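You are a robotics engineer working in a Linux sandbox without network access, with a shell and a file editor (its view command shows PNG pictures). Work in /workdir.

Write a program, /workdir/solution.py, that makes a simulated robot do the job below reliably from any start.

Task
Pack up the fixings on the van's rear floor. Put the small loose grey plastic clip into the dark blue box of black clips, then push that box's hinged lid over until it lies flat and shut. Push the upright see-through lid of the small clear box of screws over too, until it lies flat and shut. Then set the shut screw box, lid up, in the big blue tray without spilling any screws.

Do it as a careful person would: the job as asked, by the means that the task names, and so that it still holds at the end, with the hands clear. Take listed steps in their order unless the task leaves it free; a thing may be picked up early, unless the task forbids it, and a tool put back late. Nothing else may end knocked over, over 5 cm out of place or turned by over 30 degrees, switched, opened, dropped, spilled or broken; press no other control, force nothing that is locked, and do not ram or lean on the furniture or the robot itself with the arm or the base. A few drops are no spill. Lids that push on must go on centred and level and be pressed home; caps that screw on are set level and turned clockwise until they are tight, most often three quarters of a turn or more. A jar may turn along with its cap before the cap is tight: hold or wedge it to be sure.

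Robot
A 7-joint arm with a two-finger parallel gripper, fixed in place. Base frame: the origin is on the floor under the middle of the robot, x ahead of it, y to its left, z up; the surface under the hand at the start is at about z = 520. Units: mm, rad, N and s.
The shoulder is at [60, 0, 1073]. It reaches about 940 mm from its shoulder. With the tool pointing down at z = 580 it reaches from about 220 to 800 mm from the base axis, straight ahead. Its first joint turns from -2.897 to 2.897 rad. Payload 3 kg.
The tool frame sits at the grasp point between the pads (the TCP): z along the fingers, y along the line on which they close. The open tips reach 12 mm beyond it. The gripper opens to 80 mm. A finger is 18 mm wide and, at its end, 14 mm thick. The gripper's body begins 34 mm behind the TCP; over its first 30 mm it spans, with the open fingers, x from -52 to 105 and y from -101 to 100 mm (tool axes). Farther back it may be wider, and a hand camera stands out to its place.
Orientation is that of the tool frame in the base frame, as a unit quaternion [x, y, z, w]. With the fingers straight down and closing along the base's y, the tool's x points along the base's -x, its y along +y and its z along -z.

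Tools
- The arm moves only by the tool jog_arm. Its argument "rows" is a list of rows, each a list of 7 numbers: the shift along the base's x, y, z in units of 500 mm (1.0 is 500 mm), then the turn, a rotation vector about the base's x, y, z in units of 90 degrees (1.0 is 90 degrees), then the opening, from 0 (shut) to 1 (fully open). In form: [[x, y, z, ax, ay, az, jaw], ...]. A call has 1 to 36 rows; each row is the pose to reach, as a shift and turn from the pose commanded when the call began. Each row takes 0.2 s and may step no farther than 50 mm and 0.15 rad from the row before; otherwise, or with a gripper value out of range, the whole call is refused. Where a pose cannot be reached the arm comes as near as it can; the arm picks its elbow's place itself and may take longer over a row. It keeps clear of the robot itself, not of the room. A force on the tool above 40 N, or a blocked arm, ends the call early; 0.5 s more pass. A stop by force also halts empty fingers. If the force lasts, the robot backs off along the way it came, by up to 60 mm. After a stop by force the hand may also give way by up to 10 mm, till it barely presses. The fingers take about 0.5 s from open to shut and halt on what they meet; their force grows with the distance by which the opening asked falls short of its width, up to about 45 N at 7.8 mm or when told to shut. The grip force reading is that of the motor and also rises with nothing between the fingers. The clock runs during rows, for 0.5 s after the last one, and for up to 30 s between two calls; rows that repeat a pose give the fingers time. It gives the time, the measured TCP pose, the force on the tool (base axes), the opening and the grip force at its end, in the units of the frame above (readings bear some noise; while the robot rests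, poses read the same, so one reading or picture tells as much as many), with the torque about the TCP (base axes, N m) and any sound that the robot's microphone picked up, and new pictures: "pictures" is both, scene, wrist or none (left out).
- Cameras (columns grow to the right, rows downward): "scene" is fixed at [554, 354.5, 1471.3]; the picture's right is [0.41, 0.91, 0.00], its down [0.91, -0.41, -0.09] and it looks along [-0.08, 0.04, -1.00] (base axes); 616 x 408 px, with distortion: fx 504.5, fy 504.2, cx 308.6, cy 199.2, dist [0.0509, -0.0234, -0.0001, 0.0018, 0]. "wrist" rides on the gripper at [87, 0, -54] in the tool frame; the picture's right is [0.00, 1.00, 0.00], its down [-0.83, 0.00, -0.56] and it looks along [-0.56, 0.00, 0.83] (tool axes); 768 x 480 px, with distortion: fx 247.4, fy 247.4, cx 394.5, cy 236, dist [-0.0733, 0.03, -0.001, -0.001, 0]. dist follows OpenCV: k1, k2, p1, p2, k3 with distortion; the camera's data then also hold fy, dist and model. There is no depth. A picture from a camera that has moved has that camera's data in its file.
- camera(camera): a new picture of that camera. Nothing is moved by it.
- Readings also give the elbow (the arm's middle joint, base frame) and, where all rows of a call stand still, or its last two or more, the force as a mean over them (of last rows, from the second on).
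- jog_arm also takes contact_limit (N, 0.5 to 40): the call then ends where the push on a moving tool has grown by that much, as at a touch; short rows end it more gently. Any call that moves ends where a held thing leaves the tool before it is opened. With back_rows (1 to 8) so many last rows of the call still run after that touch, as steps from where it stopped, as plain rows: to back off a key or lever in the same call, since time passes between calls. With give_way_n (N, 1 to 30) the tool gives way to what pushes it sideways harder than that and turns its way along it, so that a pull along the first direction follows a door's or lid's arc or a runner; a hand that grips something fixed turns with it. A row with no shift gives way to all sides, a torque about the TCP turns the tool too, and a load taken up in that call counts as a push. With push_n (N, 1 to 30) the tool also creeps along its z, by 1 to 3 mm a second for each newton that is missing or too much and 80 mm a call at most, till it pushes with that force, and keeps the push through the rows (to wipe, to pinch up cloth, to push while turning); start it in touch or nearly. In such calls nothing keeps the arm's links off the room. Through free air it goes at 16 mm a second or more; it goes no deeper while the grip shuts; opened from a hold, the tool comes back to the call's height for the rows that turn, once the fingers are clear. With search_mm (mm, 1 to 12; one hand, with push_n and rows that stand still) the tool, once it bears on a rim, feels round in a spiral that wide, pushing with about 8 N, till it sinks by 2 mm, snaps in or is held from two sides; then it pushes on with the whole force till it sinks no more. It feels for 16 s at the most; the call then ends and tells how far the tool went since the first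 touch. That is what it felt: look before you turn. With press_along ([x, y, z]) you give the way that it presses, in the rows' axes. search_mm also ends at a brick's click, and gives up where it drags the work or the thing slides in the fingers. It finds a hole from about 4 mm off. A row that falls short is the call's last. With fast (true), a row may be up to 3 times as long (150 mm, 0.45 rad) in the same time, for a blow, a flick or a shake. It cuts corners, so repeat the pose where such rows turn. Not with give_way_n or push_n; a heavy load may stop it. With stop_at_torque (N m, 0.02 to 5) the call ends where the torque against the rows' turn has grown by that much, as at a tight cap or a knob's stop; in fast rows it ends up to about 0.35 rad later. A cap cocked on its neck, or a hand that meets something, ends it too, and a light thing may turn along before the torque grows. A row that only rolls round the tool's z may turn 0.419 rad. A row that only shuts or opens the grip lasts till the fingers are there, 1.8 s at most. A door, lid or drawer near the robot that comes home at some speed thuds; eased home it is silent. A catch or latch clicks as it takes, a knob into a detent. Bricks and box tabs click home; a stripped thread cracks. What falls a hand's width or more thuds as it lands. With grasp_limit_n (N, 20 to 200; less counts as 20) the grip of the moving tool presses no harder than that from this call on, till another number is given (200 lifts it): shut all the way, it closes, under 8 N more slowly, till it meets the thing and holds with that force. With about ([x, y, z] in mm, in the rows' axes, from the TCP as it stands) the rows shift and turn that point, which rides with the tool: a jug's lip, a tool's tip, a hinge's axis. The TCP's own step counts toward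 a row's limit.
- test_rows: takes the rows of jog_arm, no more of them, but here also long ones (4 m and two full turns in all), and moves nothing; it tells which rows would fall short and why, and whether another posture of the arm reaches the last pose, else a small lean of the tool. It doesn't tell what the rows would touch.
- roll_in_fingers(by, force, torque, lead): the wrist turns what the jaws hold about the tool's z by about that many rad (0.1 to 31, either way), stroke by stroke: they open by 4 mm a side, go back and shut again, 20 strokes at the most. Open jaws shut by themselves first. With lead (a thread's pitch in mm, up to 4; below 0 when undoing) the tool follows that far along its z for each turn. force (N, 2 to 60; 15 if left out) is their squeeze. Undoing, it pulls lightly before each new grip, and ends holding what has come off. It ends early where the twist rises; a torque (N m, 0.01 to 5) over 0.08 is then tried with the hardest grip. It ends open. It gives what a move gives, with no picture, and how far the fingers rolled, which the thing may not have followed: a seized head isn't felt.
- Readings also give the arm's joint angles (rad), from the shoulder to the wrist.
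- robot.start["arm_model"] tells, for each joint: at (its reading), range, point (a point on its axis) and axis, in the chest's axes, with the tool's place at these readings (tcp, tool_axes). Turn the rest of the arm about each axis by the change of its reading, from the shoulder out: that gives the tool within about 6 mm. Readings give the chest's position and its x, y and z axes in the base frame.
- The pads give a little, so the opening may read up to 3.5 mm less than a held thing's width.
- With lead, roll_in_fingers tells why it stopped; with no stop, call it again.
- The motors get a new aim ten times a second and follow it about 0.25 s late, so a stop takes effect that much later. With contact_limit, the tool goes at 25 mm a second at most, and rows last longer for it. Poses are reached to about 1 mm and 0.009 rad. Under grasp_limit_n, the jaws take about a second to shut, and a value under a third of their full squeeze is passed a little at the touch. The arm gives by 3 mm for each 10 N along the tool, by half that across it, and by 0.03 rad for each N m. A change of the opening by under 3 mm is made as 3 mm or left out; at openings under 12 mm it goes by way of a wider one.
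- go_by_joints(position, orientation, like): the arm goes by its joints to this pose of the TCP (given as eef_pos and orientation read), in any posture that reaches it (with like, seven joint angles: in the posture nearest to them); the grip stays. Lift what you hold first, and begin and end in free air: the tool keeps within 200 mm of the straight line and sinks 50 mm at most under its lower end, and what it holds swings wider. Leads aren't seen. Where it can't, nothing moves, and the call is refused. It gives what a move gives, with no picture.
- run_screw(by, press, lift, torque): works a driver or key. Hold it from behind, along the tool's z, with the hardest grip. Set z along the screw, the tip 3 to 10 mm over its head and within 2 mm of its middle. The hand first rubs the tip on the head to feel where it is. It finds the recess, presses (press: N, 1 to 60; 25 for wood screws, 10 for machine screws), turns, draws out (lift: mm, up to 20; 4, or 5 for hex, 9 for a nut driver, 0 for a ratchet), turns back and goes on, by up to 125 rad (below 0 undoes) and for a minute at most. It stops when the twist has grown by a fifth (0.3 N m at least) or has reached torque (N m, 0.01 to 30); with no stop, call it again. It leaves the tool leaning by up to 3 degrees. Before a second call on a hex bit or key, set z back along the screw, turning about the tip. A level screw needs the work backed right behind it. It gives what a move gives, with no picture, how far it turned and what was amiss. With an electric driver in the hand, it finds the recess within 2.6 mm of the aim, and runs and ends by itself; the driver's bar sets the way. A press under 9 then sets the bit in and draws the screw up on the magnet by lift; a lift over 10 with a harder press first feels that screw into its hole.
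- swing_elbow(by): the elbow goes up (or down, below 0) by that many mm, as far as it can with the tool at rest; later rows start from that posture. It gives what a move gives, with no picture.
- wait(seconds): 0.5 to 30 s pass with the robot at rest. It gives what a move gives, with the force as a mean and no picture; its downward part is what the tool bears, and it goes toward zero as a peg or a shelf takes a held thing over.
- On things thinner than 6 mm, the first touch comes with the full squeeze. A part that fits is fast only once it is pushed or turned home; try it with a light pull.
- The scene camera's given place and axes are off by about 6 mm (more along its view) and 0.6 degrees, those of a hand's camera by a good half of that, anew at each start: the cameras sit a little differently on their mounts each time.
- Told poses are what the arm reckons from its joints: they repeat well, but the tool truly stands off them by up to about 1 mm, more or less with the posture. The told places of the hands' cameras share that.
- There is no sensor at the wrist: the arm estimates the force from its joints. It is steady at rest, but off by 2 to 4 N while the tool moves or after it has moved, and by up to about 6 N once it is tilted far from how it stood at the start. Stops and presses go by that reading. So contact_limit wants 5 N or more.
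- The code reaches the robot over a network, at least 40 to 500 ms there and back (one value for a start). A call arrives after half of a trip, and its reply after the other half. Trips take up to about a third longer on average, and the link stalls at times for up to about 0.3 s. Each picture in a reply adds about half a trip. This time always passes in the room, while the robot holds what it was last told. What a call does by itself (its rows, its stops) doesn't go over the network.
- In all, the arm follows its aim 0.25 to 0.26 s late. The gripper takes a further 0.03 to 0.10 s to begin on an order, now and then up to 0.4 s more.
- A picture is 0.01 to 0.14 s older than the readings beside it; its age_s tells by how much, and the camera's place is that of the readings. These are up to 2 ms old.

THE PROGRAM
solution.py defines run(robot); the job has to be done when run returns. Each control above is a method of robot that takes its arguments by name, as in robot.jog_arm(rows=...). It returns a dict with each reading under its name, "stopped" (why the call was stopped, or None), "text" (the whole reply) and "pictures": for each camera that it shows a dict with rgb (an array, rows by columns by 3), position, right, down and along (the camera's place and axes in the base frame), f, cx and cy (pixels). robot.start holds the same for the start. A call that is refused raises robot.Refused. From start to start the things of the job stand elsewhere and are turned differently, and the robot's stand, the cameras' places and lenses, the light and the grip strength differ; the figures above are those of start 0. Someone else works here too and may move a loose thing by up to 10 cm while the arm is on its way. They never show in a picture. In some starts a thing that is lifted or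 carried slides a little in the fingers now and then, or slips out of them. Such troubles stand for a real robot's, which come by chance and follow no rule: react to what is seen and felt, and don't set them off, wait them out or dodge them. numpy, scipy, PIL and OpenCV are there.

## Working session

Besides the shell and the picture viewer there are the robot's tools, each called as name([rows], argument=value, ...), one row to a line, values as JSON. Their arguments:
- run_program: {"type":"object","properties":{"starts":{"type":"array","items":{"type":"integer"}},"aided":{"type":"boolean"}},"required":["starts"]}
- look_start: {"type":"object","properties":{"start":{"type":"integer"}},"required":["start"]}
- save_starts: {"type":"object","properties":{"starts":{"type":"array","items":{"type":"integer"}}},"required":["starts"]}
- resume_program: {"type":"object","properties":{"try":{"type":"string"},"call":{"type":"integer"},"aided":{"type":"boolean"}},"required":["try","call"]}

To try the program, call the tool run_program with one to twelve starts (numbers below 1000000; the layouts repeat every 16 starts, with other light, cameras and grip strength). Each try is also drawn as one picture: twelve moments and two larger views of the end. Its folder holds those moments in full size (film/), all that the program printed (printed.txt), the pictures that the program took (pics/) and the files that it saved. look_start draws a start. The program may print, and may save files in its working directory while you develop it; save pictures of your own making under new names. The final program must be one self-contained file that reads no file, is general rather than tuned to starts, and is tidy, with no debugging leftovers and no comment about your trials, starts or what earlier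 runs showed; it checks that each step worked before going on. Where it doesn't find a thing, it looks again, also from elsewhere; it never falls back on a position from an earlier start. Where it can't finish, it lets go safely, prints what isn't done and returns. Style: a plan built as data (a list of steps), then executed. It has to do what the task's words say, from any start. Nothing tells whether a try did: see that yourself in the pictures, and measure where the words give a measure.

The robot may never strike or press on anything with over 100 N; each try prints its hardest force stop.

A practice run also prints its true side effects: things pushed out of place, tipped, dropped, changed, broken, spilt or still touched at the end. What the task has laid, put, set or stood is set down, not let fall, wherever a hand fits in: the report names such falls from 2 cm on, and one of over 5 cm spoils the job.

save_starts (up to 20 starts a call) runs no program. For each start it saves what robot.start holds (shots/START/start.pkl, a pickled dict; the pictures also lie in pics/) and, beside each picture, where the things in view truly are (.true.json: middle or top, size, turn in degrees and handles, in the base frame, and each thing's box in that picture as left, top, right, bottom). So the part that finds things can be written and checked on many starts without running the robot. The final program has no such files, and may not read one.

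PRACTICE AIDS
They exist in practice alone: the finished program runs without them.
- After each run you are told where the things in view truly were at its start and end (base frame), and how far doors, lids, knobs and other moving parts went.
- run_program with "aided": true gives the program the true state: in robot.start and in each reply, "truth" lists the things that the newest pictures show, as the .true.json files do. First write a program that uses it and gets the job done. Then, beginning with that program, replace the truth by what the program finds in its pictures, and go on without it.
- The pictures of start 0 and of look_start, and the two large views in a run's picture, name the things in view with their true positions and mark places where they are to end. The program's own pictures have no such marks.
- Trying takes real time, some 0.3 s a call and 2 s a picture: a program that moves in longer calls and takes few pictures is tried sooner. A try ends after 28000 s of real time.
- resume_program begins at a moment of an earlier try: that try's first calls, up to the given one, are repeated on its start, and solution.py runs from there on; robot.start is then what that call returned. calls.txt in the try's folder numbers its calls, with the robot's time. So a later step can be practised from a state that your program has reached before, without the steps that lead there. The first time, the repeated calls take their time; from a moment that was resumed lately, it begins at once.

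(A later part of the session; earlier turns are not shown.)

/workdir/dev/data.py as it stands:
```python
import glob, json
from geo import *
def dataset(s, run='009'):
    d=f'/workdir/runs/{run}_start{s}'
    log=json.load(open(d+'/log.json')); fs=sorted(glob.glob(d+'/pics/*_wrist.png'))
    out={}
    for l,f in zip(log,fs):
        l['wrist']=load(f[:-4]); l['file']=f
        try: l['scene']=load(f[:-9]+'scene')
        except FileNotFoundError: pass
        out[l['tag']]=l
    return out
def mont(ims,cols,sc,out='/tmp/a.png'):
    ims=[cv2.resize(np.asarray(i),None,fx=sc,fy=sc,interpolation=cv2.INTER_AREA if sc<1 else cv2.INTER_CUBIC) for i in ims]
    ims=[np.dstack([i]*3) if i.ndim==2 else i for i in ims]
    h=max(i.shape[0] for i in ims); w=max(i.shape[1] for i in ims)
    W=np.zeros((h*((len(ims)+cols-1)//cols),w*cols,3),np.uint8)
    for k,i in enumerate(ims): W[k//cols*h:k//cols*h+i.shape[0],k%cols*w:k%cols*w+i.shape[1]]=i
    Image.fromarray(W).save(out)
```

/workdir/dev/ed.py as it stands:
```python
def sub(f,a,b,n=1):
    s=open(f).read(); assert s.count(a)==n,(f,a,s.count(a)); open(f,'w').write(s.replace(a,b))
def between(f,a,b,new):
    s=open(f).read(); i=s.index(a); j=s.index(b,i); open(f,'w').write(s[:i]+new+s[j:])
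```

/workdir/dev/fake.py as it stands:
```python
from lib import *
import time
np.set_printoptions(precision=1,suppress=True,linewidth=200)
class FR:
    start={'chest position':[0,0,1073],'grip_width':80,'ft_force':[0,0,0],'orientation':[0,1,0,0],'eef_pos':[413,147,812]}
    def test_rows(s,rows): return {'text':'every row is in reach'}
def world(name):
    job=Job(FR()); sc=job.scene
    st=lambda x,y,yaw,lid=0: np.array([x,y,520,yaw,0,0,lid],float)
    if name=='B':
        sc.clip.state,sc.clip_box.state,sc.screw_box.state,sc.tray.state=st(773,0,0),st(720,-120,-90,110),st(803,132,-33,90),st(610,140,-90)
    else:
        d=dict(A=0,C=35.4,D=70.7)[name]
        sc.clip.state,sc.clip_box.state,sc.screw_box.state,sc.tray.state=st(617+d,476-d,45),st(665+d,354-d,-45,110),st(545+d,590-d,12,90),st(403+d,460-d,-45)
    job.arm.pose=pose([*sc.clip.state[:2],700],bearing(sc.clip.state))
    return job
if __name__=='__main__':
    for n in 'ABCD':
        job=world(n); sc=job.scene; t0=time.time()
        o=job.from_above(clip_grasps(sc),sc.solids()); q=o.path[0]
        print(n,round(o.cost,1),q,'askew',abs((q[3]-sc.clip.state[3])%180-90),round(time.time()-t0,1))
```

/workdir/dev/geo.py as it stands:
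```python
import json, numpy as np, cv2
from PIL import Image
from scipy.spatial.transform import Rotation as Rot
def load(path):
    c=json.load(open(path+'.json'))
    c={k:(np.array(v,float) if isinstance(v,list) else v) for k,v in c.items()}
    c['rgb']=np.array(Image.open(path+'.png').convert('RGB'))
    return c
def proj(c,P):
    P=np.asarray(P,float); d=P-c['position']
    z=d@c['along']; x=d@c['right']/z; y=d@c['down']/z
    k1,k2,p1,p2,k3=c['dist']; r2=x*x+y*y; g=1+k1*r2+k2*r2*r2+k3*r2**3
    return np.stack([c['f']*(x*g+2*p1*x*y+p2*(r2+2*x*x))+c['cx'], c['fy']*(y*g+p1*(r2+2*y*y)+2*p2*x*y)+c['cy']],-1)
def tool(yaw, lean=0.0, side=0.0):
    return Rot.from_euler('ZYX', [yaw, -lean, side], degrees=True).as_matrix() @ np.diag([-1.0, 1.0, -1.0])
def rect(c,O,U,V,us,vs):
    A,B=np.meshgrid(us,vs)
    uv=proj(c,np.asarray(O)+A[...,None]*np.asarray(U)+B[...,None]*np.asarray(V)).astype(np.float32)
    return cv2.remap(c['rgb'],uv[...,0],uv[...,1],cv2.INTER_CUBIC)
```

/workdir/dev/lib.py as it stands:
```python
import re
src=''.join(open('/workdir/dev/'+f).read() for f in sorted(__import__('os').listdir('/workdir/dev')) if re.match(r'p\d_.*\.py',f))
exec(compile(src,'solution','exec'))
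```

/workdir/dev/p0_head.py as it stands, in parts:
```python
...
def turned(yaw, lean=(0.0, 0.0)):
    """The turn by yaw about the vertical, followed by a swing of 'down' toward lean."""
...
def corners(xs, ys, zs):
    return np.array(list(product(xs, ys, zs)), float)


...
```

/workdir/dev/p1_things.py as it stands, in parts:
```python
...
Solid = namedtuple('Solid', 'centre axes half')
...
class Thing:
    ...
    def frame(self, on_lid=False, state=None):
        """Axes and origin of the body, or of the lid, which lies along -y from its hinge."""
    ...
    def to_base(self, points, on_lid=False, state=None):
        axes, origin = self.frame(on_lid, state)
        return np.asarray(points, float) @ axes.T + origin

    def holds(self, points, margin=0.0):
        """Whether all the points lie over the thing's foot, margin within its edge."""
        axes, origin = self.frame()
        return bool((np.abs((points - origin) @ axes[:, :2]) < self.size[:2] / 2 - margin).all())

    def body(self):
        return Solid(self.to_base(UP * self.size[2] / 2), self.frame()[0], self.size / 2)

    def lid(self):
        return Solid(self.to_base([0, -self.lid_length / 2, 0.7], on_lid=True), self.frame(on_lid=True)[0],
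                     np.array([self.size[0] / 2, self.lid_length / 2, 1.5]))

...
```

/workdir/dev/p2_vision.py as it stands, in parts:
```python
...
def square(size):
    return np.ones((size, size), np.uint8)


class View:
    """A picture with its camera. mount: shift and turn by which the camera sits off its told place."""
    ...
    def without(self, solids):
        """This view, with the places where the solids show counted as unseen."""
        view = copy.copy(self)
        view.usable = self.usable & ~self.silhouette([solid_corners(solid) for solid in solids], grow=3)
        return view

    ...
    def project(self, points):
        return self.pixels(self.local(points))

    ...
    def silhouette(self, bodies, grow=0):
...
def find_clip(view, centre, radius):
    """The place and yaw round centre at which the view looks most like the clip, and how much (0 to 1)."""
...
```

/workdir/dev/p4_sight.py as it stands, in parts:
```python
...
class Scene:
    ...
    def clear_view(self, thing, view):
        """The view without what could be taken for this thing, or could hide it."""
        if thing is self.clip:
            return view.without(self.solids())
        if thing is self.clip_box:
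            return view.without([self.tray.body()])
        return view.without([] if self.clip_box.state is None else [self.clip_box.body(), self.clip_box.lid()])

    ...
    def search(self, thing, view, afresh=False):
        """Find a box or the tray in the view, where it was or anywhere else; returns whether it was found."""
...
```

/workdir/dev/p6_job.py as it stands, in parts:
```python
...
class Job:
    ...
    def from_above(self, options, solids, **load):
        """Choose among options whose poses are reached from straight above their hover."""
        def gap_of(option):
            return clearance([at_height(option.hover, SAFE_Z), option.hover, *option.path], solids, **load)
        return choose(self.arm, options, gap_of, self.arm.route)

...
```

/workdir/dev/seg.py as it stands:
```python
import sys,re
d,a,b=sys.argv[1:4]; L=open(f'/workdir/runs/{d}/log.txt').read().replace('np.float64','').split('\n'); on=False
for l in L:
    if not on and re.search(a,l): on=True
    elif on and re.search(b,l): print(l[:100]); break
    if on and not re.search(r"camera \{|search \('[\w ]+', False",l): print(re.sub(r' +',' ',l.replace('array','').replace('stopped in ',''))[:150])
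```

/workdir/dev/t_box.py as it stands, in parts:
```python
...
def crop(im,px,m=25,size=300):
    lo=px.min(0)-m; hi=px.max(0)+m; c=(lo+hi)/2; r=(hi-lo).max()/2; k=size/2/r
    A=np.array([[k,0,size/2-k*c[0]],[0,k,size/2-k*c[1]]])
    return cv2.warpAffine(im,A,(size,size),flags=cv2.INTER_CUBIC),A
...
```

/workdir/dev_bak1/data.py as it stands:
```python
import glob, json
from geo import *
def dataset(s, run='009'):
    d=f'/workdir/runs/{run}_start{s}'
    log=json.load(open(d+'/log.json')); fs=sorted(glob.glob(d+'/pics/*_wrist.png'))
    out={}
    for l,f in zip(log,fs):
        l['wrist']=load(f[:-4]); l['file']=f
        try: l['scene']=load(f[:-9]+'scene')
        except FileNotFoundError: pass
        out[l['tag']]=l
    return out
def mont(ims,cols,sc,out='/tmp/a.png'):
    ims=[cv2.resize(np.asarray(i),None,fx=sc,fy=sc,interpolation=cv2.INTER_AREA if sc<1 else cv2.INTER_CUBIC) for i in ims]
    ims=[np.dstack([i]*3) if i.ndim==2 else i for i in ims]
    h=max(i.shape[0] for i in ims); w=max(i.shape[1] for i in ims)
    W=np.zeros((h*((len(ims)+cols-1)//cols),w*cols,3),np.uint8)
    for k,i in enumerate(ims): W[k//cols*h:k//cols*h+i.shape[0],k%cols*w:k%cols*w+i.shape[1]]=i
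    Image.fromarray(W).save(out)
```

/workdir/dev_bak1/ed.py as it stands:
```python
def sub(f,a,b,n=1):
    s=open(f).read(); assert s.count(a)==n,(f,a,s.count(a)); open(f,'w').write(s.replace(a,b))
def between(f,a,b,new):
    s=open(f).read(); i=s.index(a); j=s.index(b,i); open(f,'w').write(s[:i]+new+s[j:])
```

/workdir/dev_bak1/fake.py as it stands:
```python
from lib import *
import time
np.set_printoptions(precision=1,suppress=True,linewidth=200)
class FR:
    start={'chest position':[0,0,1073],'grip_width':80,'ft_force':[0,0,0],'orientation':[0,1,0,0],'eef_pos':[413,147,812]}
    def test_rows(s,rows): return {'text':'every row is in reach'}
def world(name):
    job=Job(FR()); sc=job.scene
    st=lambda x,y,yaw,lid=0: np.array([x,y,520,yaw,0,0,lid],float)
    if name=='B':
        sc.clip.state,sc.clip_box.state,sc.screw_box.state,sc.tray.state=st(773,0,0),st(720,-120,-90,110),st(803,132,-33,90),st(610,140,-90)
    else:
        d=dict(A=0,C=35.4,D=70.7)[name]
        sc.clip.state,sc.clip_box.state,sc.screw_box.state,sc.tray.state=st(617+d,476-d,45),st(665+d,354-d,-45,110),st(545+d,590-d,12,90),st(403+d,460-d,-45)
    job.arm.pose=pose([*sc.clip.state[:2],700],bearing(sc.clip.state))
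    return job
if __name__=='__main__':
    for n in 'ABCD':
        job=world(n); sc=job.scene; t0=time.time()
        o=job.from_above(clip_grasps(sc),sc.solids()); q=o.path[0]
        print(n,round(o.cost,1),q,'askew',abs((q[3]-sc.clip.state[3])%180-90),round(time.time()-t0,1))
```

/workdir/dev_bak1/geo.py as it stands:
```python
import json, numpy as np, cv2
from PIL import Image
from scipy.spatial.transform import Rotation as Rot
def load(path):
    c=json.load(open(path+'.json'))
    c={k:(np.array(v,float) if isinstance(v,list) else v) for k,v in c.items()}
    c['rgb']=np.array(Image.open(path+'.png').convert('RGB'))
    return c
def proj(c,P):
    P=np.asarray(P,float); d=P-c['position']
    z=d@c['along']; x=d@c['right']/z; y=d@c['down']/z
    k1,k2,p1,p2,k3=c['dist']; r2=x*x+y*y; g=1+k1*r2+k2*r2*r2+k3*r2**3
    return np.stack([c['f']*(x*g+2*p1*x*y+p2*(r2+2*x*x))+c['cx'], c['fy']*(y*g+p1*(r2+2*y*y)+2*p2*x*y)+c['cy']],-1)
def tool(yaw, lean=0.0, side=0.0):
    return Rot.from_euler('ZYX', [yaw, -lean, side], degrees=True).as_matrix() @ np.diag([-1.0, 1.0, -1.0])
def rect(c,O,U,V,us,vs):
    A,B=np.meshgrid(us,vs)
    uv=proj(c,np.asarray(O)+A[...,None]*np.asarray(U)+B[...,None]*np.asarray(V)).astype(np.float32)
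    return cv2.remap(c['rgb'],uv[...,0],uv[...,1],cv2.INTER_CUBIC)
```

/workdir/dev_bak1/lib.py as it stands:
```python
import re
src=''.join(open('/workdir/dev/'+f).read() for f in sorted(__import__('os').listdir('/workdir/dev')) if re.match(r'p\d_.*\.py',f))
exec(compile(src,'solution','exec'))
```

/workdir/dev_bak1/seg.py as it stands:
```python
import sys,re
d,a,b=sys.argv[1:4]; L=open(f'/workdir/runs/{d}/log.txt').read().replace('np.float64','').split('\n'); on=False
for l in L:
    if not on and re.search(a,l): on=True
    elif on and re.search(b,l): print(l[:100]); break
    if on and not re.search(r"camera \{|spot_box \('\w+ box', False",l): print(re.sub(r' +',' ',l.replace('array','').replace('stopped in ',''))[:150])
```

```bash
cd /workdir/dev; for s in 0 1 4; do echo == $s; grep -E "TRUTH curtain|spot_clip|shows_clip|##|choose" ../runs/019_start$s/log.txt | sed 's/np.float64//g;s/array//' | awk '{$1=$1};1' | cut -c1-130 | tail -9; done; python seg.py 019_start0 'Done: find' 'Setback' | tail -12;  rm -f /tmp/a.png; python - <<'E'
from data import *
ims=[]
for s in (0,1,4):
    fs=sorted(glob.glob(f'/workdir/runs/019_start{s}/pics/*_wrist.png'))
    for f in fs[-2:]: ims.append(Image.open(f).convert('RGB').crop((150,20,650,340)))
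mont([ims[i] for i in (0,2,4,1,3,5)],3,1)
E
```

```text
== 0
TRUTH curtain clip ([600.0, 446.0, 593.0], 12.0, 3)
TRUTH curtain clip ([562.0, 456.0, 527.0], -28.0, 90)
## Setback at "put the clip into the clip box": practice drop at 0.20
spot_clip (False, ([605.7, 440.8, 520. , 93. , 0. , 0. , 0. ])) (0.6s)
spot_clip (False, ([605.7, 440.8, 520. , 93. , 0. , 0. , 0. ])) (1.6s)
shows_clip_in_box True (0.0s)
spot_clip (False, ([667.5, 353.8, 520. , 315.3, 0. , 0. , 110.3])) (1.3s)
shows_clip_in_box True (0.0s)
## Done: put the clip into the clip box
== 1
TRUTH curtain clip ([734.0, -69.0, 616.0], -38.0, 0)
TRUTH curtain clip ([711.0, -14.0, 527.0], 43.0, 90)
## Setback at "put the clip into the clip box": practice drop at 0.57
spot_clip (False, ([736.4, -70.6, 520. , -6. , 0. , 0. , 0. ])) (0.6s)
spot_clip (False, ([736.4, -70.6, 520. , -6. , 0. , 0. , 0. ])) (1.4s)
shows_clip_in_box True (0.0s)
spot_clip (False, ([ 720.6, -121.1, 520. , 270. , 0. , 0. , 109.9])) (1.3s)
shows_clip_in_box True (0.0s)
## Done: put the clip into the clip box
== 4
choose clip_grasps None (0.9s)
choose clip_drags None (10.0s)
## Setback at "put the clip into the clip box": the hand cannot get at the clip
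spot_clip (False, ([718.4, 354.4, 520. , 78. , 0. , 0. , 0. ])) (0.5s)
spot_clip (False, ([718.4, 354.4, 520. , 78. , 0. , 0. , 0. ])) (1.3s)
shows_clip_in_box True (0.0s)
spot_clip (False, ([737. , 284.2, 520. , 315.3, 0. , 0. , 109.8])) (1.2s)
shows_clip_in_box True (0.0s)
## Done: put the clip into the clip box
 spot_clip (True, ([619.5, 476.3, 520. , 45. , 0. , 0. , 0. ])) (0.6s)
 choose clip_grasps ((2.8), ([621.1, 475.5, 534.8, -27. , 17.8, -9.1, 43.1]), (7.7), (1.6)) (0.4s)
 choose clip_grasps ((2.8), ([621.1, 475.5, 534.8, -27. , 17.8, -9.1, 43.1]), (7.7), (1.6)) (0.4s)
 14 t22 jog16 [621.2 476.3 574.1] F [-0.3 -0.5 -0.1] w 43.5 
 spot_clip (True, ([620.5, 474.2, 520. , 36. , 0. , 0. , 0. ])) (0.5s)
 spot ('clip', True, ([620.5, 474.2, 520. , 36. , 0. , 0. , 0. ])) (0.5s)
 16 t25 jog9 {'contact': 12} [622. 473.3 542.8] F [ 0.5 -0.5 0.3] w 43.5 
 17 t28 jog14 {'contact': 5} [622.2 473.9 535.6] F [0.5 0.5 0.3] w 43.5 row 10: TOUCH 
 18 t28 jog1 [622.2 473.8 535.6] F [0.8 0.7 0. ] w 43.5 
 19 t32 jog4 {'grasp_l': 20} [621.7 473.1 536.4] F [ 0. 0.3 -0.2] w 0.0 
 TRUTH curtain clip ([589.0, 478.0, 523.0], -13.0, 0)
## Setback at "put the clip into the clip box": the clip is not between the fingers
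```

View /tmp/a.png

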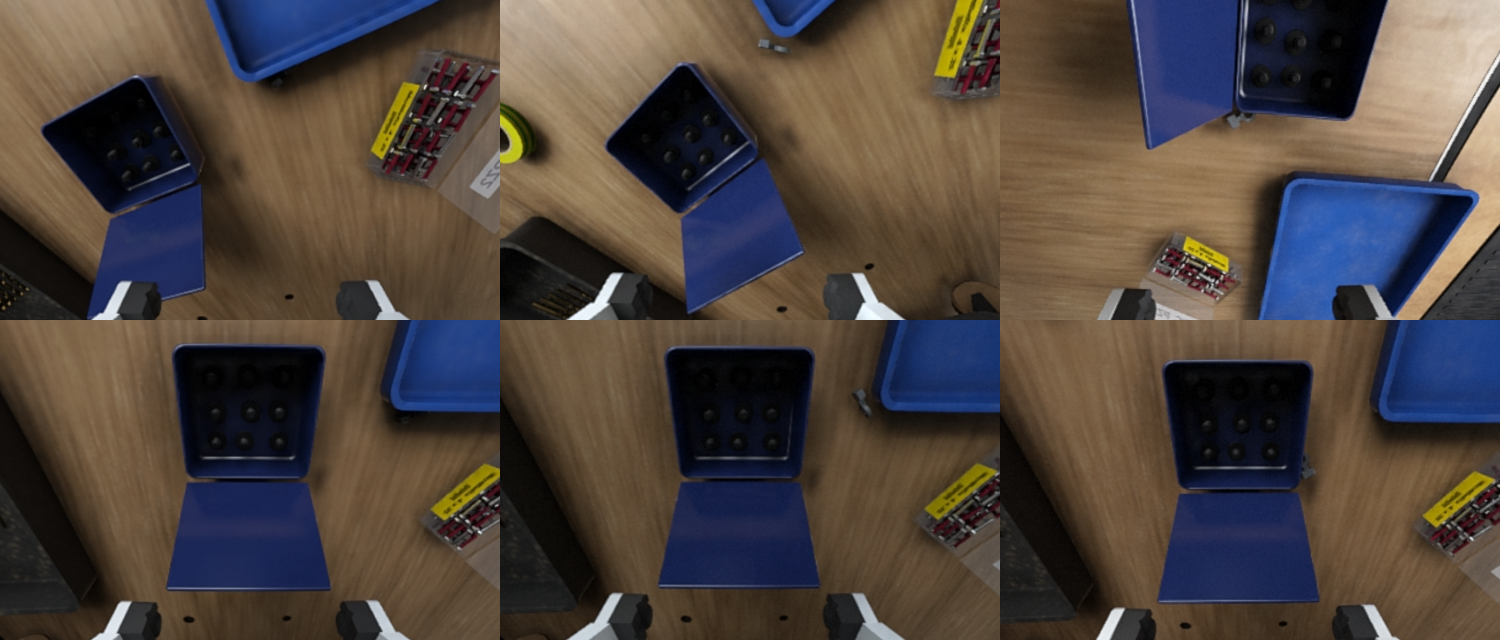

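```bash
cd /workdir/dev; cat > clipdata.py <<'E'
from data import *
from fake import *
import re
def samples(pattern):
    """(file, camera, scene world, true clip state, tilt) for each look picture with the clip box still open"""
    for run in sorted(glob.glob('/workdir/runs/'+pattern)):
        try: L=open(run+'/log.txt').read().split('\n')
        except FileNotFoundError: continue
        s=int(run.split('start')[1])%16
        fs=sorted(glob.glob(run+'/pics/*_wrist.png')); 
        if fs and fs[0].endswith('000_wrist.png'): fs=fs[1:]
        T={}; recs=[]; mount=np.zeros(6)
        for i,l in enumerate(L):
            m=re.search(r'TRUTH (.*?) (\(.*\)|[-\d.]+)$',l)
            if m: T[m.group(1)]=eval(m.group(2))
            m=re.search(r'find_tray .*array\((\[.*?\])\)\)',l)
            if m: mount=np.array(eval(m.group(1)))
            if "camera {'camera': 'wrist'}" in l:
                T2=dict(T)
                for l2 in L[i+1:i+4]:
                    m=re.search(r'TRUTH (.*?) (\(.*\)|[-\d.]+)$',l2)
                    if not m: break
                    T2[m.group(1)]=eval(m.group(2))
                w=[x for x in L[:i] if ' jog' in x]
                recs.append((T2,mount,float(re.search(r' w (\S+)',w[-1]).group(1)) if w else 80))
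        if len(recs)!=len(fs): print('mismatch',run,len(recs),len(fs)); continue
        for f,(T,mount,w) in zip(fs,recs):
            if T['clip box lid']<100: continue
            job=world('B' if s==1 else 'D' if s==4 else 'C' if s%4==2 else 'A'); sc=job.scene
            sc.clip_box.state[:2]=T['clip box'][0][:2]
            c=load(f[:-4]); yield f,View(c,mount,w),sc,np.array(T['curtain clip'][0]),T['curtain clip']
E
rm -f /tmp/a.png; python - <<'E'
from clipdata import *
pos=[];neg=[]
for f,v,sc,p,t in samples('01[02359]_*'):
    b=sc.clip_box
    if np.hypot(*(v.place-b.state[:3])[:2])<50 and 740<v.place[2]<760:
        (im,),g=v.from_above([v.rgb],b.to_base([0,0,20]),62)
        im=np.clip(im/v.light*200,0,255).astype(np.uint8)
        cv2.putText(im,f.split('/')[3][1:3]+'_'+f.split('/')[3][9:],(0,10),0,.35,(255,255,255))
        (pos if b.holds(p) else neg).append(im)
print(len(pos),len(neg))
mont(pos[:15]+neg[:3],6,2)
E
```

```text
12 3
```

View /tmp/a.png

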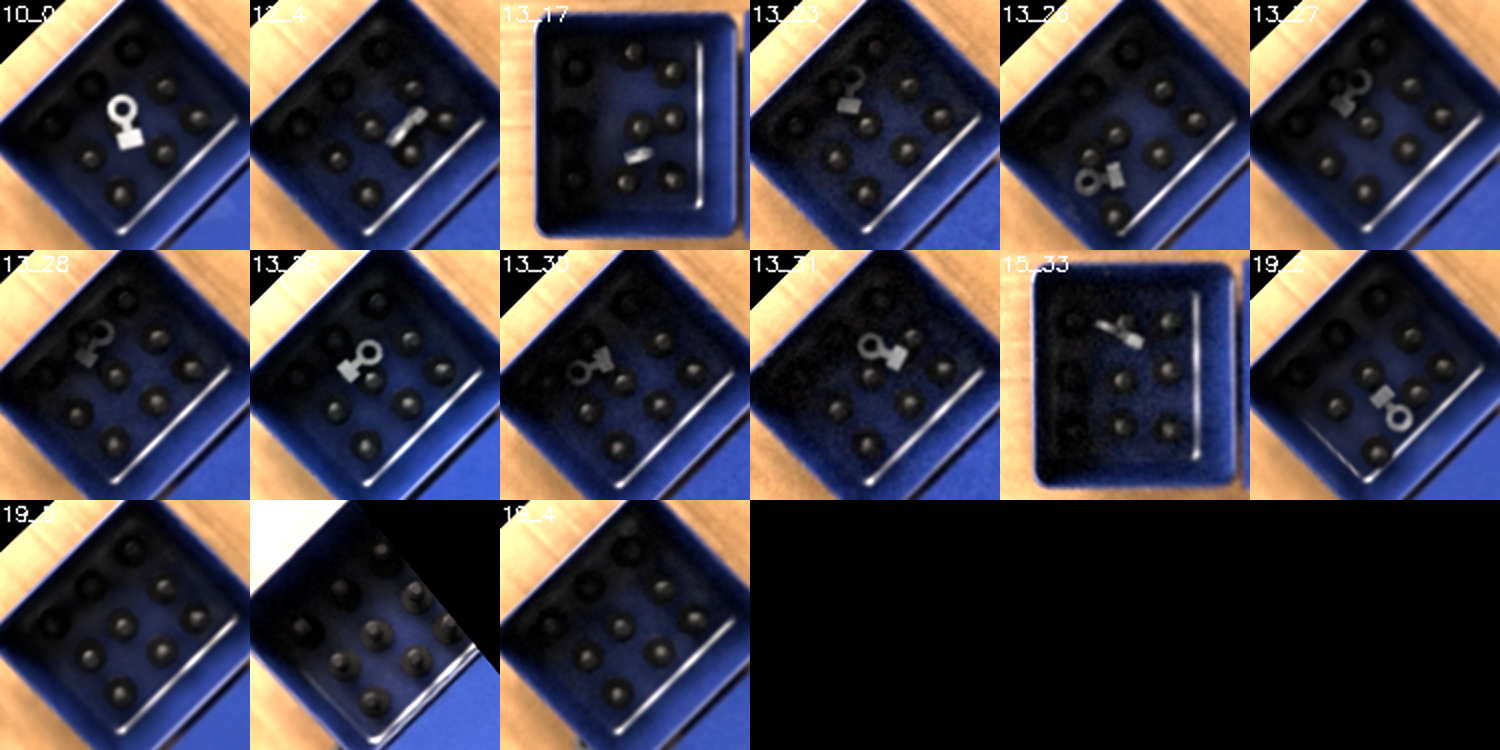

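```bash
cd /workdir/dev; cat > t_inbox.py <<'E'
from clipdata import *
import pickle,os
def feats(v,b):
    (grey,seen),g=v.from_above([v.rgb.min(axis=2)/v.light, v.usable],b.to_base([0,0,12]),70)
    mouth=v.silhouette([b.to_base(corners((-46,46),(-41,41),(46,)))])
    (m,),_=v.from_above([mouth],b.to_base([0,0,12]),70)
    own=(g-b.state[:3])@b.frame()[0]
    ok=(m>.99)&(seen>.99)&(np.abs(own[...,0])<50)&(np.abs(own[...,1])<46)
    if ok.sum()<2000: return None
    grey=np.where(ok,grey,np.median(grey[ok])).astype(np.float32)
    back=cv2.medianBlur(np.clip(grey*255,0,255).astype(np.uint8),25)/255
    out=[ok.sum()]
    for k in (4,5):
        o=cv2.morphologyEx(grey,cv2.MORPH_OPEN,cv2.getStructuringElement(cv2.MORPH_ELLIPSE,(k,k)))
        r=(o/(back+0.03))*ok
        out+= [r.max(), np.sort(r.ravel())[-40]]
    return np.array(out)
P=[];N=[]
for f,v,sc,p,t in samples('01[023569]_*'):
    b=sc.clip_box
    if v.place[2]<730 or p[2]>560: continue
    x=feats(v,b)
    if x is None: continue
    d=np.hypot(*(v.place-b.state[:3])[:2])
    (P if b.holds(p) else N).append((f.split('/')[3][1:3]+'_'+f.split('/')[3][9:],round(d),*x.round(2)))
print(len(P),len(N))
for r in sorted(P,key=lambda r:r[1]>60): print('P',*r)
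for r in sorted(N,key=lambda r:-r[-1])[:8]: print('N',*r)
print('near negatives'); 
for r in N:
    if r[1]<60: print('N',*r)
E
python t_inbox.py
```

```text
41 79
P 10_0 27 8953.0 6.74 6.25 6.74 6.19
P 12_4 38 8754.0 5.87 4.94 5.46 4.15
P 13_17 25 8814.0 6.33 5.11 5.68 4.19
P 13_23 30 8885.0 4.26 3.88 4.27 3.73
P 13_26 23 9026.0 3.51 3.17 3.46 3.08
P 13_27 30 8920.0 4.09 2.79 3.44 2.54
P 13_28 36 8773.0 4.07 2.67 2.67 2.44
P 13_29 28 8950.0 10.24 7.43 10.42 7.9
P 13_30 25 8969.0 5.08 3.65 3.95 3.52
P 13_31 30 8887.0 7.0 5.82 6.61 5.35
P 15_33 31 8726.0 5.63 4.63 5.43 4.09
P 19_2 29 8933.0 4.59 3.12 3.39 3.06
P 10_0 89 7850.0 7.66 6.5 7.57 6.18
P 10_0 100 7573.0 15.4 6.84 14.89 6.2
P 12_4 91 7798.0 5.91 5.36 5.4 4.45
P 12_4 103 7469.0 5.59 4.68 5.28 4.51
P 13_17 116 6560.0 6.38 5.93 4.42 2.76
P 13_17 86 7722.0 6.02 5.15 5.72 4.78
P 13_17 102 7316.0 4.46 3.8 4.24 3.48
P 13_23 117 7056.0 6.58 5.39 6.88 5.54
P 13_23 90 7824.0 5.19 4.3 5.28 4.06
P 13_23 98 7551.0 6.21 4.42 6.85 4.55
P 13_26 118 6604.0 4.48 3.53 3.84 3.42
P 13_26 83 7919.0 4.15 3.6 3.28 3.0
P 13_26 99 7487.0 4.83 3.91 4.77 3.99
P 13_27 119 6908.0 5.39 4.42 5.76 4.39
P 13_27 92 7792.0 5.29 4.47 3.96 3.51
P 13_27 98 7537.0 4.79 3.78 4.48 3.62
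P 13_28 120 7350.0 3.98 3.2 4.14 2.86
P 13_28 96 7738.0 3.52 3.33 3.42 3.1
P 13_28 107 7399.0 4.6 3.93 4.87 3.86
P 13_29 88 7830.0 10.38 6.44 11.06 7.3
P 13_29 97 7535.0 8.72 7.13 8.98 7.41
P 13_30 123 6299.0 5.68 5.01 5.79 4.94
P 13_30 85 7901.0 5.04 4.47 5.06 4.4
P 13_30 101 7431.0 5.49 4.46 5.39 4.43
P 13_31 89 7825.0 5.59 4.98 5.29 4.19
P 13_31 101 7508.0 6.16 5.05 5.87 4.79
P 15_33 90 7676.0 8.88 6.14 7.13 5.97
P 15_33 99 7413.0 4.49 3.61 4.36 3.22
P 19_2 70 8175.0 3.72 3.51 3.62 3.33
N 19_0 123 7368.0 6.99 3.87 4.17 3.49
N 19_4 336 4665.0 4.45 3.33 3.91 3.42
N 13_17 302 4891.0 5.04 3.63 4.59 3.35
N 16_17 302 4955.0 5.16 3.64 4.45 3.29
N 12_4 336 4657.0 4.6 3.28 3.93 3.28
N 16_17 176 6170.0 4.19 3.42 3.85 3.17
N 16_26 160 6685.0 5.3 3.82 3.7 3.17
N 19_0 168 6590.0 4.48 3.7 3.88 3.17
near negatives
N 19_0 30 8899.0 4.62 3.41 2.97 2.24
N 19_1 30 8732.0 5.01 4.86 2.69 2.29
N 19_4 46 7240.0 3.49 2.64 3.23 2.44
N 19_4 37 8751.0 4.59 2.97 3.47 2.7
```

```bash
cd /workdir/dev; python - <<'E'
from ed import *
between('p2_vision.py','    def from_above','    def hull','''    def from_above(self, images, centre, radius, yaw=0.0):
        """The images as seen on a level square of 1 mm cells round centre, and the cells' points."""
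        steps = np.arange(-radius, radius + 1.0)
        grid = np.dstack([*np.meshgrid(steps, steps), np.zeros((len(steps),) * 2)]) @ turned(yaw).T + centre
        pixels = self.project(grid).astype(np.float32)
        return [cv2.remap(image.astype(np.float32), pixels, None, cv2.INTER_LINEAR) for image in images], grid

''')
between('t_inbox.py','def feats','P=[]','''def feats(v,b):
    mouth=v.silhouette([b.to_base(corners((-46,46),(-41,41),(46,)))])&v.usable
    (grey,seen),g=v.from_above([v.rgb.min(axis=2)/v.light, mouth],b.to_base([0,0,8]),48,b.state[3])
    ok=(seen>.99)
    if ok.sum()<2000: return None
    grey=np.where(ok,grey,np.median(grey[ok])).astype(np.float32)
    back=cv2.medianBlur(np.clip(grey*255,0,255).astype(np.uint8),25)/255
    for shape in ((1,31),(31,1)):
        back=np.maximum(back,cv2.morphologyEx(cv2.dilate(grey,square(2)),cv2.MORPH_OPEN,np.ones(shape,np.uint8)))
    out=[ok.sum()]
    for k in (4,5):
        o=cv2.morphologyEx(grey,cv2.MORPH_OPEN,cv2.getStructuringElement(cv2.MORPH_ELLIPSE,(k,k)))
        r=(o/(back+0.03))*ok
        out+= [r.max(), np.sort(r.ravel())[-40]]
    return np.array(out)
''')
between('t_inbox.py',"for r in sorted(P,","for r in sorted(N","for r in sorted(P,key=lambda r:r[-1])[:10]: print('P',*r)\n")
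E
python t_inbox.py
```

```text
41 79
P 13_28 36 8762.0 2.78 2.48 2.72 2.23
P 13_27 30 8921.0 2.67 2.48 2.78 2.38
P 13_28 96 7636.0 3.53 2.71 3.61 2.48
P 13_26 83 7857.0 2.89 2.6 2.74 2.52
P 13_27 92 7717.0 2.97 2.65 3.7 2.54
P 13_17 116 6626.0 4.76 3.09 3.13 2.57
P 13_28 120 7332.0 3.89 3.01 3.96 2.88
P 13_17 102 7385.0 4.04 3.32 3.36 2.97
P 19_2 29 8920.0 3.46 3.07 3.41 3.07
P 13_26 23 9021.0 3.56 3.18 3.6 3.08
N 13_31 319 4505.0 3.35 2.94 3.17 2.85
N 19_0 123 7312.0 3.71 3.07 3.57 2.78
N 16_17 178 5957.0 3.47 3.05 3.12 2.65
N 19_0 151 6944.0 4.53 3.13 3.34 2.63
N 16_33 206 5691.0 3.32 3.0 2.74 2.55
N 19_0 168 6410.0 4.18 2.68 3.69 2.53
N 10_0 119 7028.0 4.31 2.65 3.18 2.47
N 13_27 123 7287.0 4.19 2.7 2.81 2.47
near negatives
N 19_0 30 8899.0 2.64 2.36 2.71 2.09
N 19_1 30 8916.0 2.45 2.18 2.38 1.94
N 19_4 46 7365.0 3.32 2.71 3.11 2.26
N 19_4 37 8730.0 2.96 2.29 2.82 2.06
```

```bash
cd /workdir/dev; rm -f /tmp/a.png; python - <<'E'
from clipdata import *
ims=[];gs=[]
for f,v,sc,p,t in samples('019_*'):
    if v.place[2]<730 or p[2]>560 or sc.clip_box.holds(p): continue
    if t[2]==90 or np.hypot(p[0]-718,p[1]-354)<5:
        cv=sc.clear_view(sc.clip,v)
        (im,w,u),g=v.from_above([v.rgb,v.warmth,cv.usable],np.r_[p[:2],525],30)
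        print(f[14:],t,round(v.light),im[30,30].round(),im[30,45].round(),im[45,30].round(),w[30,30].round(2), find_clip(cv,np.r_[p[:2],523],20)[2].round(2))
        a=np.clip((im/v.light)**.6*180,0,255).astype(np.uint8); ims.append(a)
        b=np.clip(128+w*300,0,255).astype(np.uint8); b=np.dstack([b,b,b]); b[u<.99,1:]//=2; gs.append(b)
mont(ims+gs,len(ims),3.4)
E
```

```text
019_start0/pics/077_wrist.png ([562.0, 456.0, 527.0], -28.0, 90) 87 [16. 15. 15.] [45. 31. 19.] [32. 24. 14.] 0.01 0.19
019_start0/pics/081_wrist.png ([562.0, 456.0, 527.0], -28.0, 90) 81 [4. 4. 4.] [35. 26. 16.] [34. 25. 17.] 0.04 0.19
019_start1/pics/036_wrist.png ([711.0, -14.0, 527.0], 43.0, 90) 98 [72. 61. 52.] [114.  81.  54.] [ 47.  78. 141.] 0.15 0.38
019_start1/pics/040_wrist.png ([711.0, -14.0, 527.0], 43.0, 90) 72 [52. 52. 50.] [74. 54. 34.] [17. 16. 19.] 0.02 0.21
019_start4/pics/036_wrist.png ([718.0, 354.0, 522.0], 165.0, 170) 96 [83. 79. 76.] [56. 39. 27.] [87. 65. 48.] 0.04 0.95
019_start4/pics/041_wrist.png ([718.0, 354.0, 522.0], 165.0, 170) 96 [85. 81. 78.] [41. 48. 84.] [104.  79.  60.] 0.04 0.48
019_start4/pics/045_wrist.png ([718.0, 354.0, 522.0], 165.0, 170) 82 [51. 51. 50.] [11. 17. 39.] [69. 52. 37.] 0.0 0.45
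```

View /tmp/a.png

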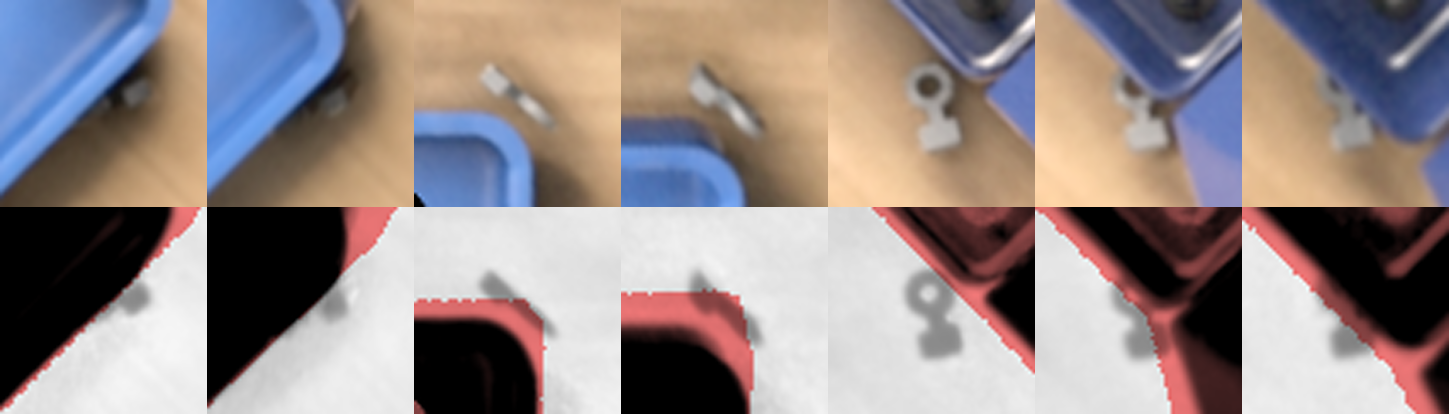

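```bash
cd /workdir/dev; cat > t_speck.py <<'E'
from clipdata import *
def specks(view, centre, radius):
    blue = cv2.dilate((view.warmth < -0.22).view(np.uint8), square(3)) > 0
    neutral = (np.abs(view.warmth - 0.02) < 0.17) & ~blue
    (grey, green, seen), grid = view.from_above([neutral, view.rgb[..., 1], view.usable], centre, radius + 30)
    grey = cv2.morphologyEx((grey > 0.5).view(np.uint8), cv2.MORPH_OPEN, square(3))
    count, labels = cv2.connectedComponents(cv2.dilate(grey, square(5)))
    out=[]
    for label in range(1, count):
        halo = labels == label
        speck = halo & (grey > 0)
        points = grid[speck]
        if not 25 < len(points) < 450: continue
        place = points.mean(axis=0)
        way = np.linalg.svd(points - place, full_matrices=False)[2][0]
        length = np.ptp(points @ way)
        if length>36 or np.linalg.norm(place-centre)>radius: continue
        around = (cv2.dilate(halo.view(np.uint8), square(5)) > 0) & ~halo
        out.append((place.round(),len(points),round(length),round(float(np.percentile(green[speck],75)/np.median(green[around])),2),round(float(seen[around].mean()),2)))
    return out
if __name__=='__main__':
  F=[];n=0
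  for f,v,sc,p,t in samples('01[023569]_*'):
    if p[2]>560 and not sc.clip_box.holds(p): continue
    b=sc.screw_box; cb=sc.clip_box
    cv=v.without([b.body(),b.lid(),cb.lid(),Solid(cb.to_base([0,0,44]),cb.frame()[0],np.array([47,42,1]))])
    n+=1; hit=None
    for s in specks(cv,np.r_[sc.clip.state[:2],524],170):
        if s[4]<0.6: continue
        if np.hypot(*(s[0]-p)[:2])<15: hit=s
        else: F.append((f[15:],round(v.place[2]),((s[0]-cb.state[:3])@cb.frame()[0])[:2].round(),*s[1:]))
    if f[14:17]=='019' and (t[2]==90 or np.hypot(p[0]-718,p[1]-354)<5): print('hard',f[15:],t,hit)
  print(n,len(F))
  G=[x for x in F if x[5]>0.55]
  print(len(G))
  for x in G[:40]: print(*x)
E
python t_speck.py
```

```text
hard 19_start0/pics/077_wrist.png ([562.0, 456.0, 527.0], -28.0, 90) (array([571., 453., 524.]), 57, 9, 1.07, 1.0)
hard 19_start0/pics/081_wrist.png ([562.0, 456.0, 527.0], -28.0, 90) (array([568., 455., 524.]), 70, 11, 0.94, 1.0)
hard 19_start1/pics/036_wrist.png ([711.0, -14.0, 527.0], 43.0, 90) (array([711., -16., 524.]), 125, 26, 1.55, 1.0)
hard 19_start1/pics/040_wrist.png ([711.0, -14.0, 527.0], 43.0, 90) (array([711., -14., 524.]), 171, 27, 1.53, 1.0)
hard 19_start4/pics/036_wrist.png ([718.0, 354.0, 522.0], 165.0, 170) (array([719., 355., 524.]), 278, 26, 1.72, 0.86)
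hard 19_start4/pics/041_wrist.png ([718.0, 354.0, 522.0], 165.0, 170) None
hard 19_start4/pics/045_wrist.png ([718.0, 354.0, 522.0], 165.0, 170) None
183 29
29
10_start0/pics/028_wrist.png 671 [-111.  -32.] 80 28 0.91 1.0
12_start4/pics/018_wrist.png 659 [-158.  -11.] 32 15 1.02 0.79
13_start17/pics/017_wrist.png 626 [-170.   -8.] 46 11 0.91 1.0
13_start23/pics/057_wrist.png 736 [-122.  -13.] 28 9 1.08 0.81
13_start26/pics/050_wrist.png 734 [-199.   -8.] 46 17 0.92 1.0
13_start27/pics/017_wrist.png 603 [-136.  -62.] 35 7 1.03 1.0
13_start27/pics/017_wrist.png 603 [-146.  -51.] 75 13 1.02 1.0
13_start27/pics/017_wrist.png 603 [-181.  -11.] 51 15 0.99 0.85
13_start28/pics/017_wrist.png 606 [-141.  -81.] 80 21 1.08 0.72
13_start28/pics/017_wrist.png 606 [-149.  -53.] 160 16 1.02 1.0
13_start29/pics/013_wrist.png 749 [-170.   -2.] 96 33 0.86 1.0
13_start29/pics/013_wrist.png 749 [-206.    1.] 28 5 1.02 1.0
13_start31/pics/016_wrist.png 594 [-170.  -44.] 27 5 1.02 0.99
13_start31/pics/016_wrist.png 594 [-165.  -35.] 29 6 1.02 1.0
15_start33/pics/016_wrist.png 627 [15. 50.] 65 16 0.89 1.0
15_start33/pics/016_wrist.png 627 [-157.   -9.] 30 11 0.77 1.0
15_start33/pics/016_wrist.png 627 [-181.   -9.] 54 19 0.62 1.0
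15_start33/pics/016_wrist.png 627 [-210.   -9.] 42 24 0.62 1.0
15_start33/pics/033_wrist.png 756 [-136.  -10.] 37 10 0.88 1.0
15_start33/pics/033_wrist.png 756 [-184.   -9.] 84 25 0.94 1.0
15_start33/pics/063_wrist.png 737 [-80. -65.] 37 11 0.96 0.61
16_start17/pics/017_wrist.png 626 [-174.   -8.] 39 15 1.06 1.0
16_start17/pics/017_wrist.png 626 [-204.   -8.] 63 27 1.29 1.0
16_start17/pics/038_wrist.png 625 [-177.   -8.] 89 27 1.07 1.0
16_start17/pics/060_wrist.png 626 [-184.   -8.] 71 21 0.87 1.0
16_start26/pics/082_wrist.png 609 [-71. -98.] 27 9 1.25 0.62
16_start33/pics/016_wrist.png 627 [-160.   -9.] 48 22 0.65 1.0
16_start33/pics/016_wrist.png 627 [-202.  -10.] 30 11 1.04 1.0
19_start1/pics/017_wrist.png 636 [-205.   -9.] 101 29 0.72 1.0
```

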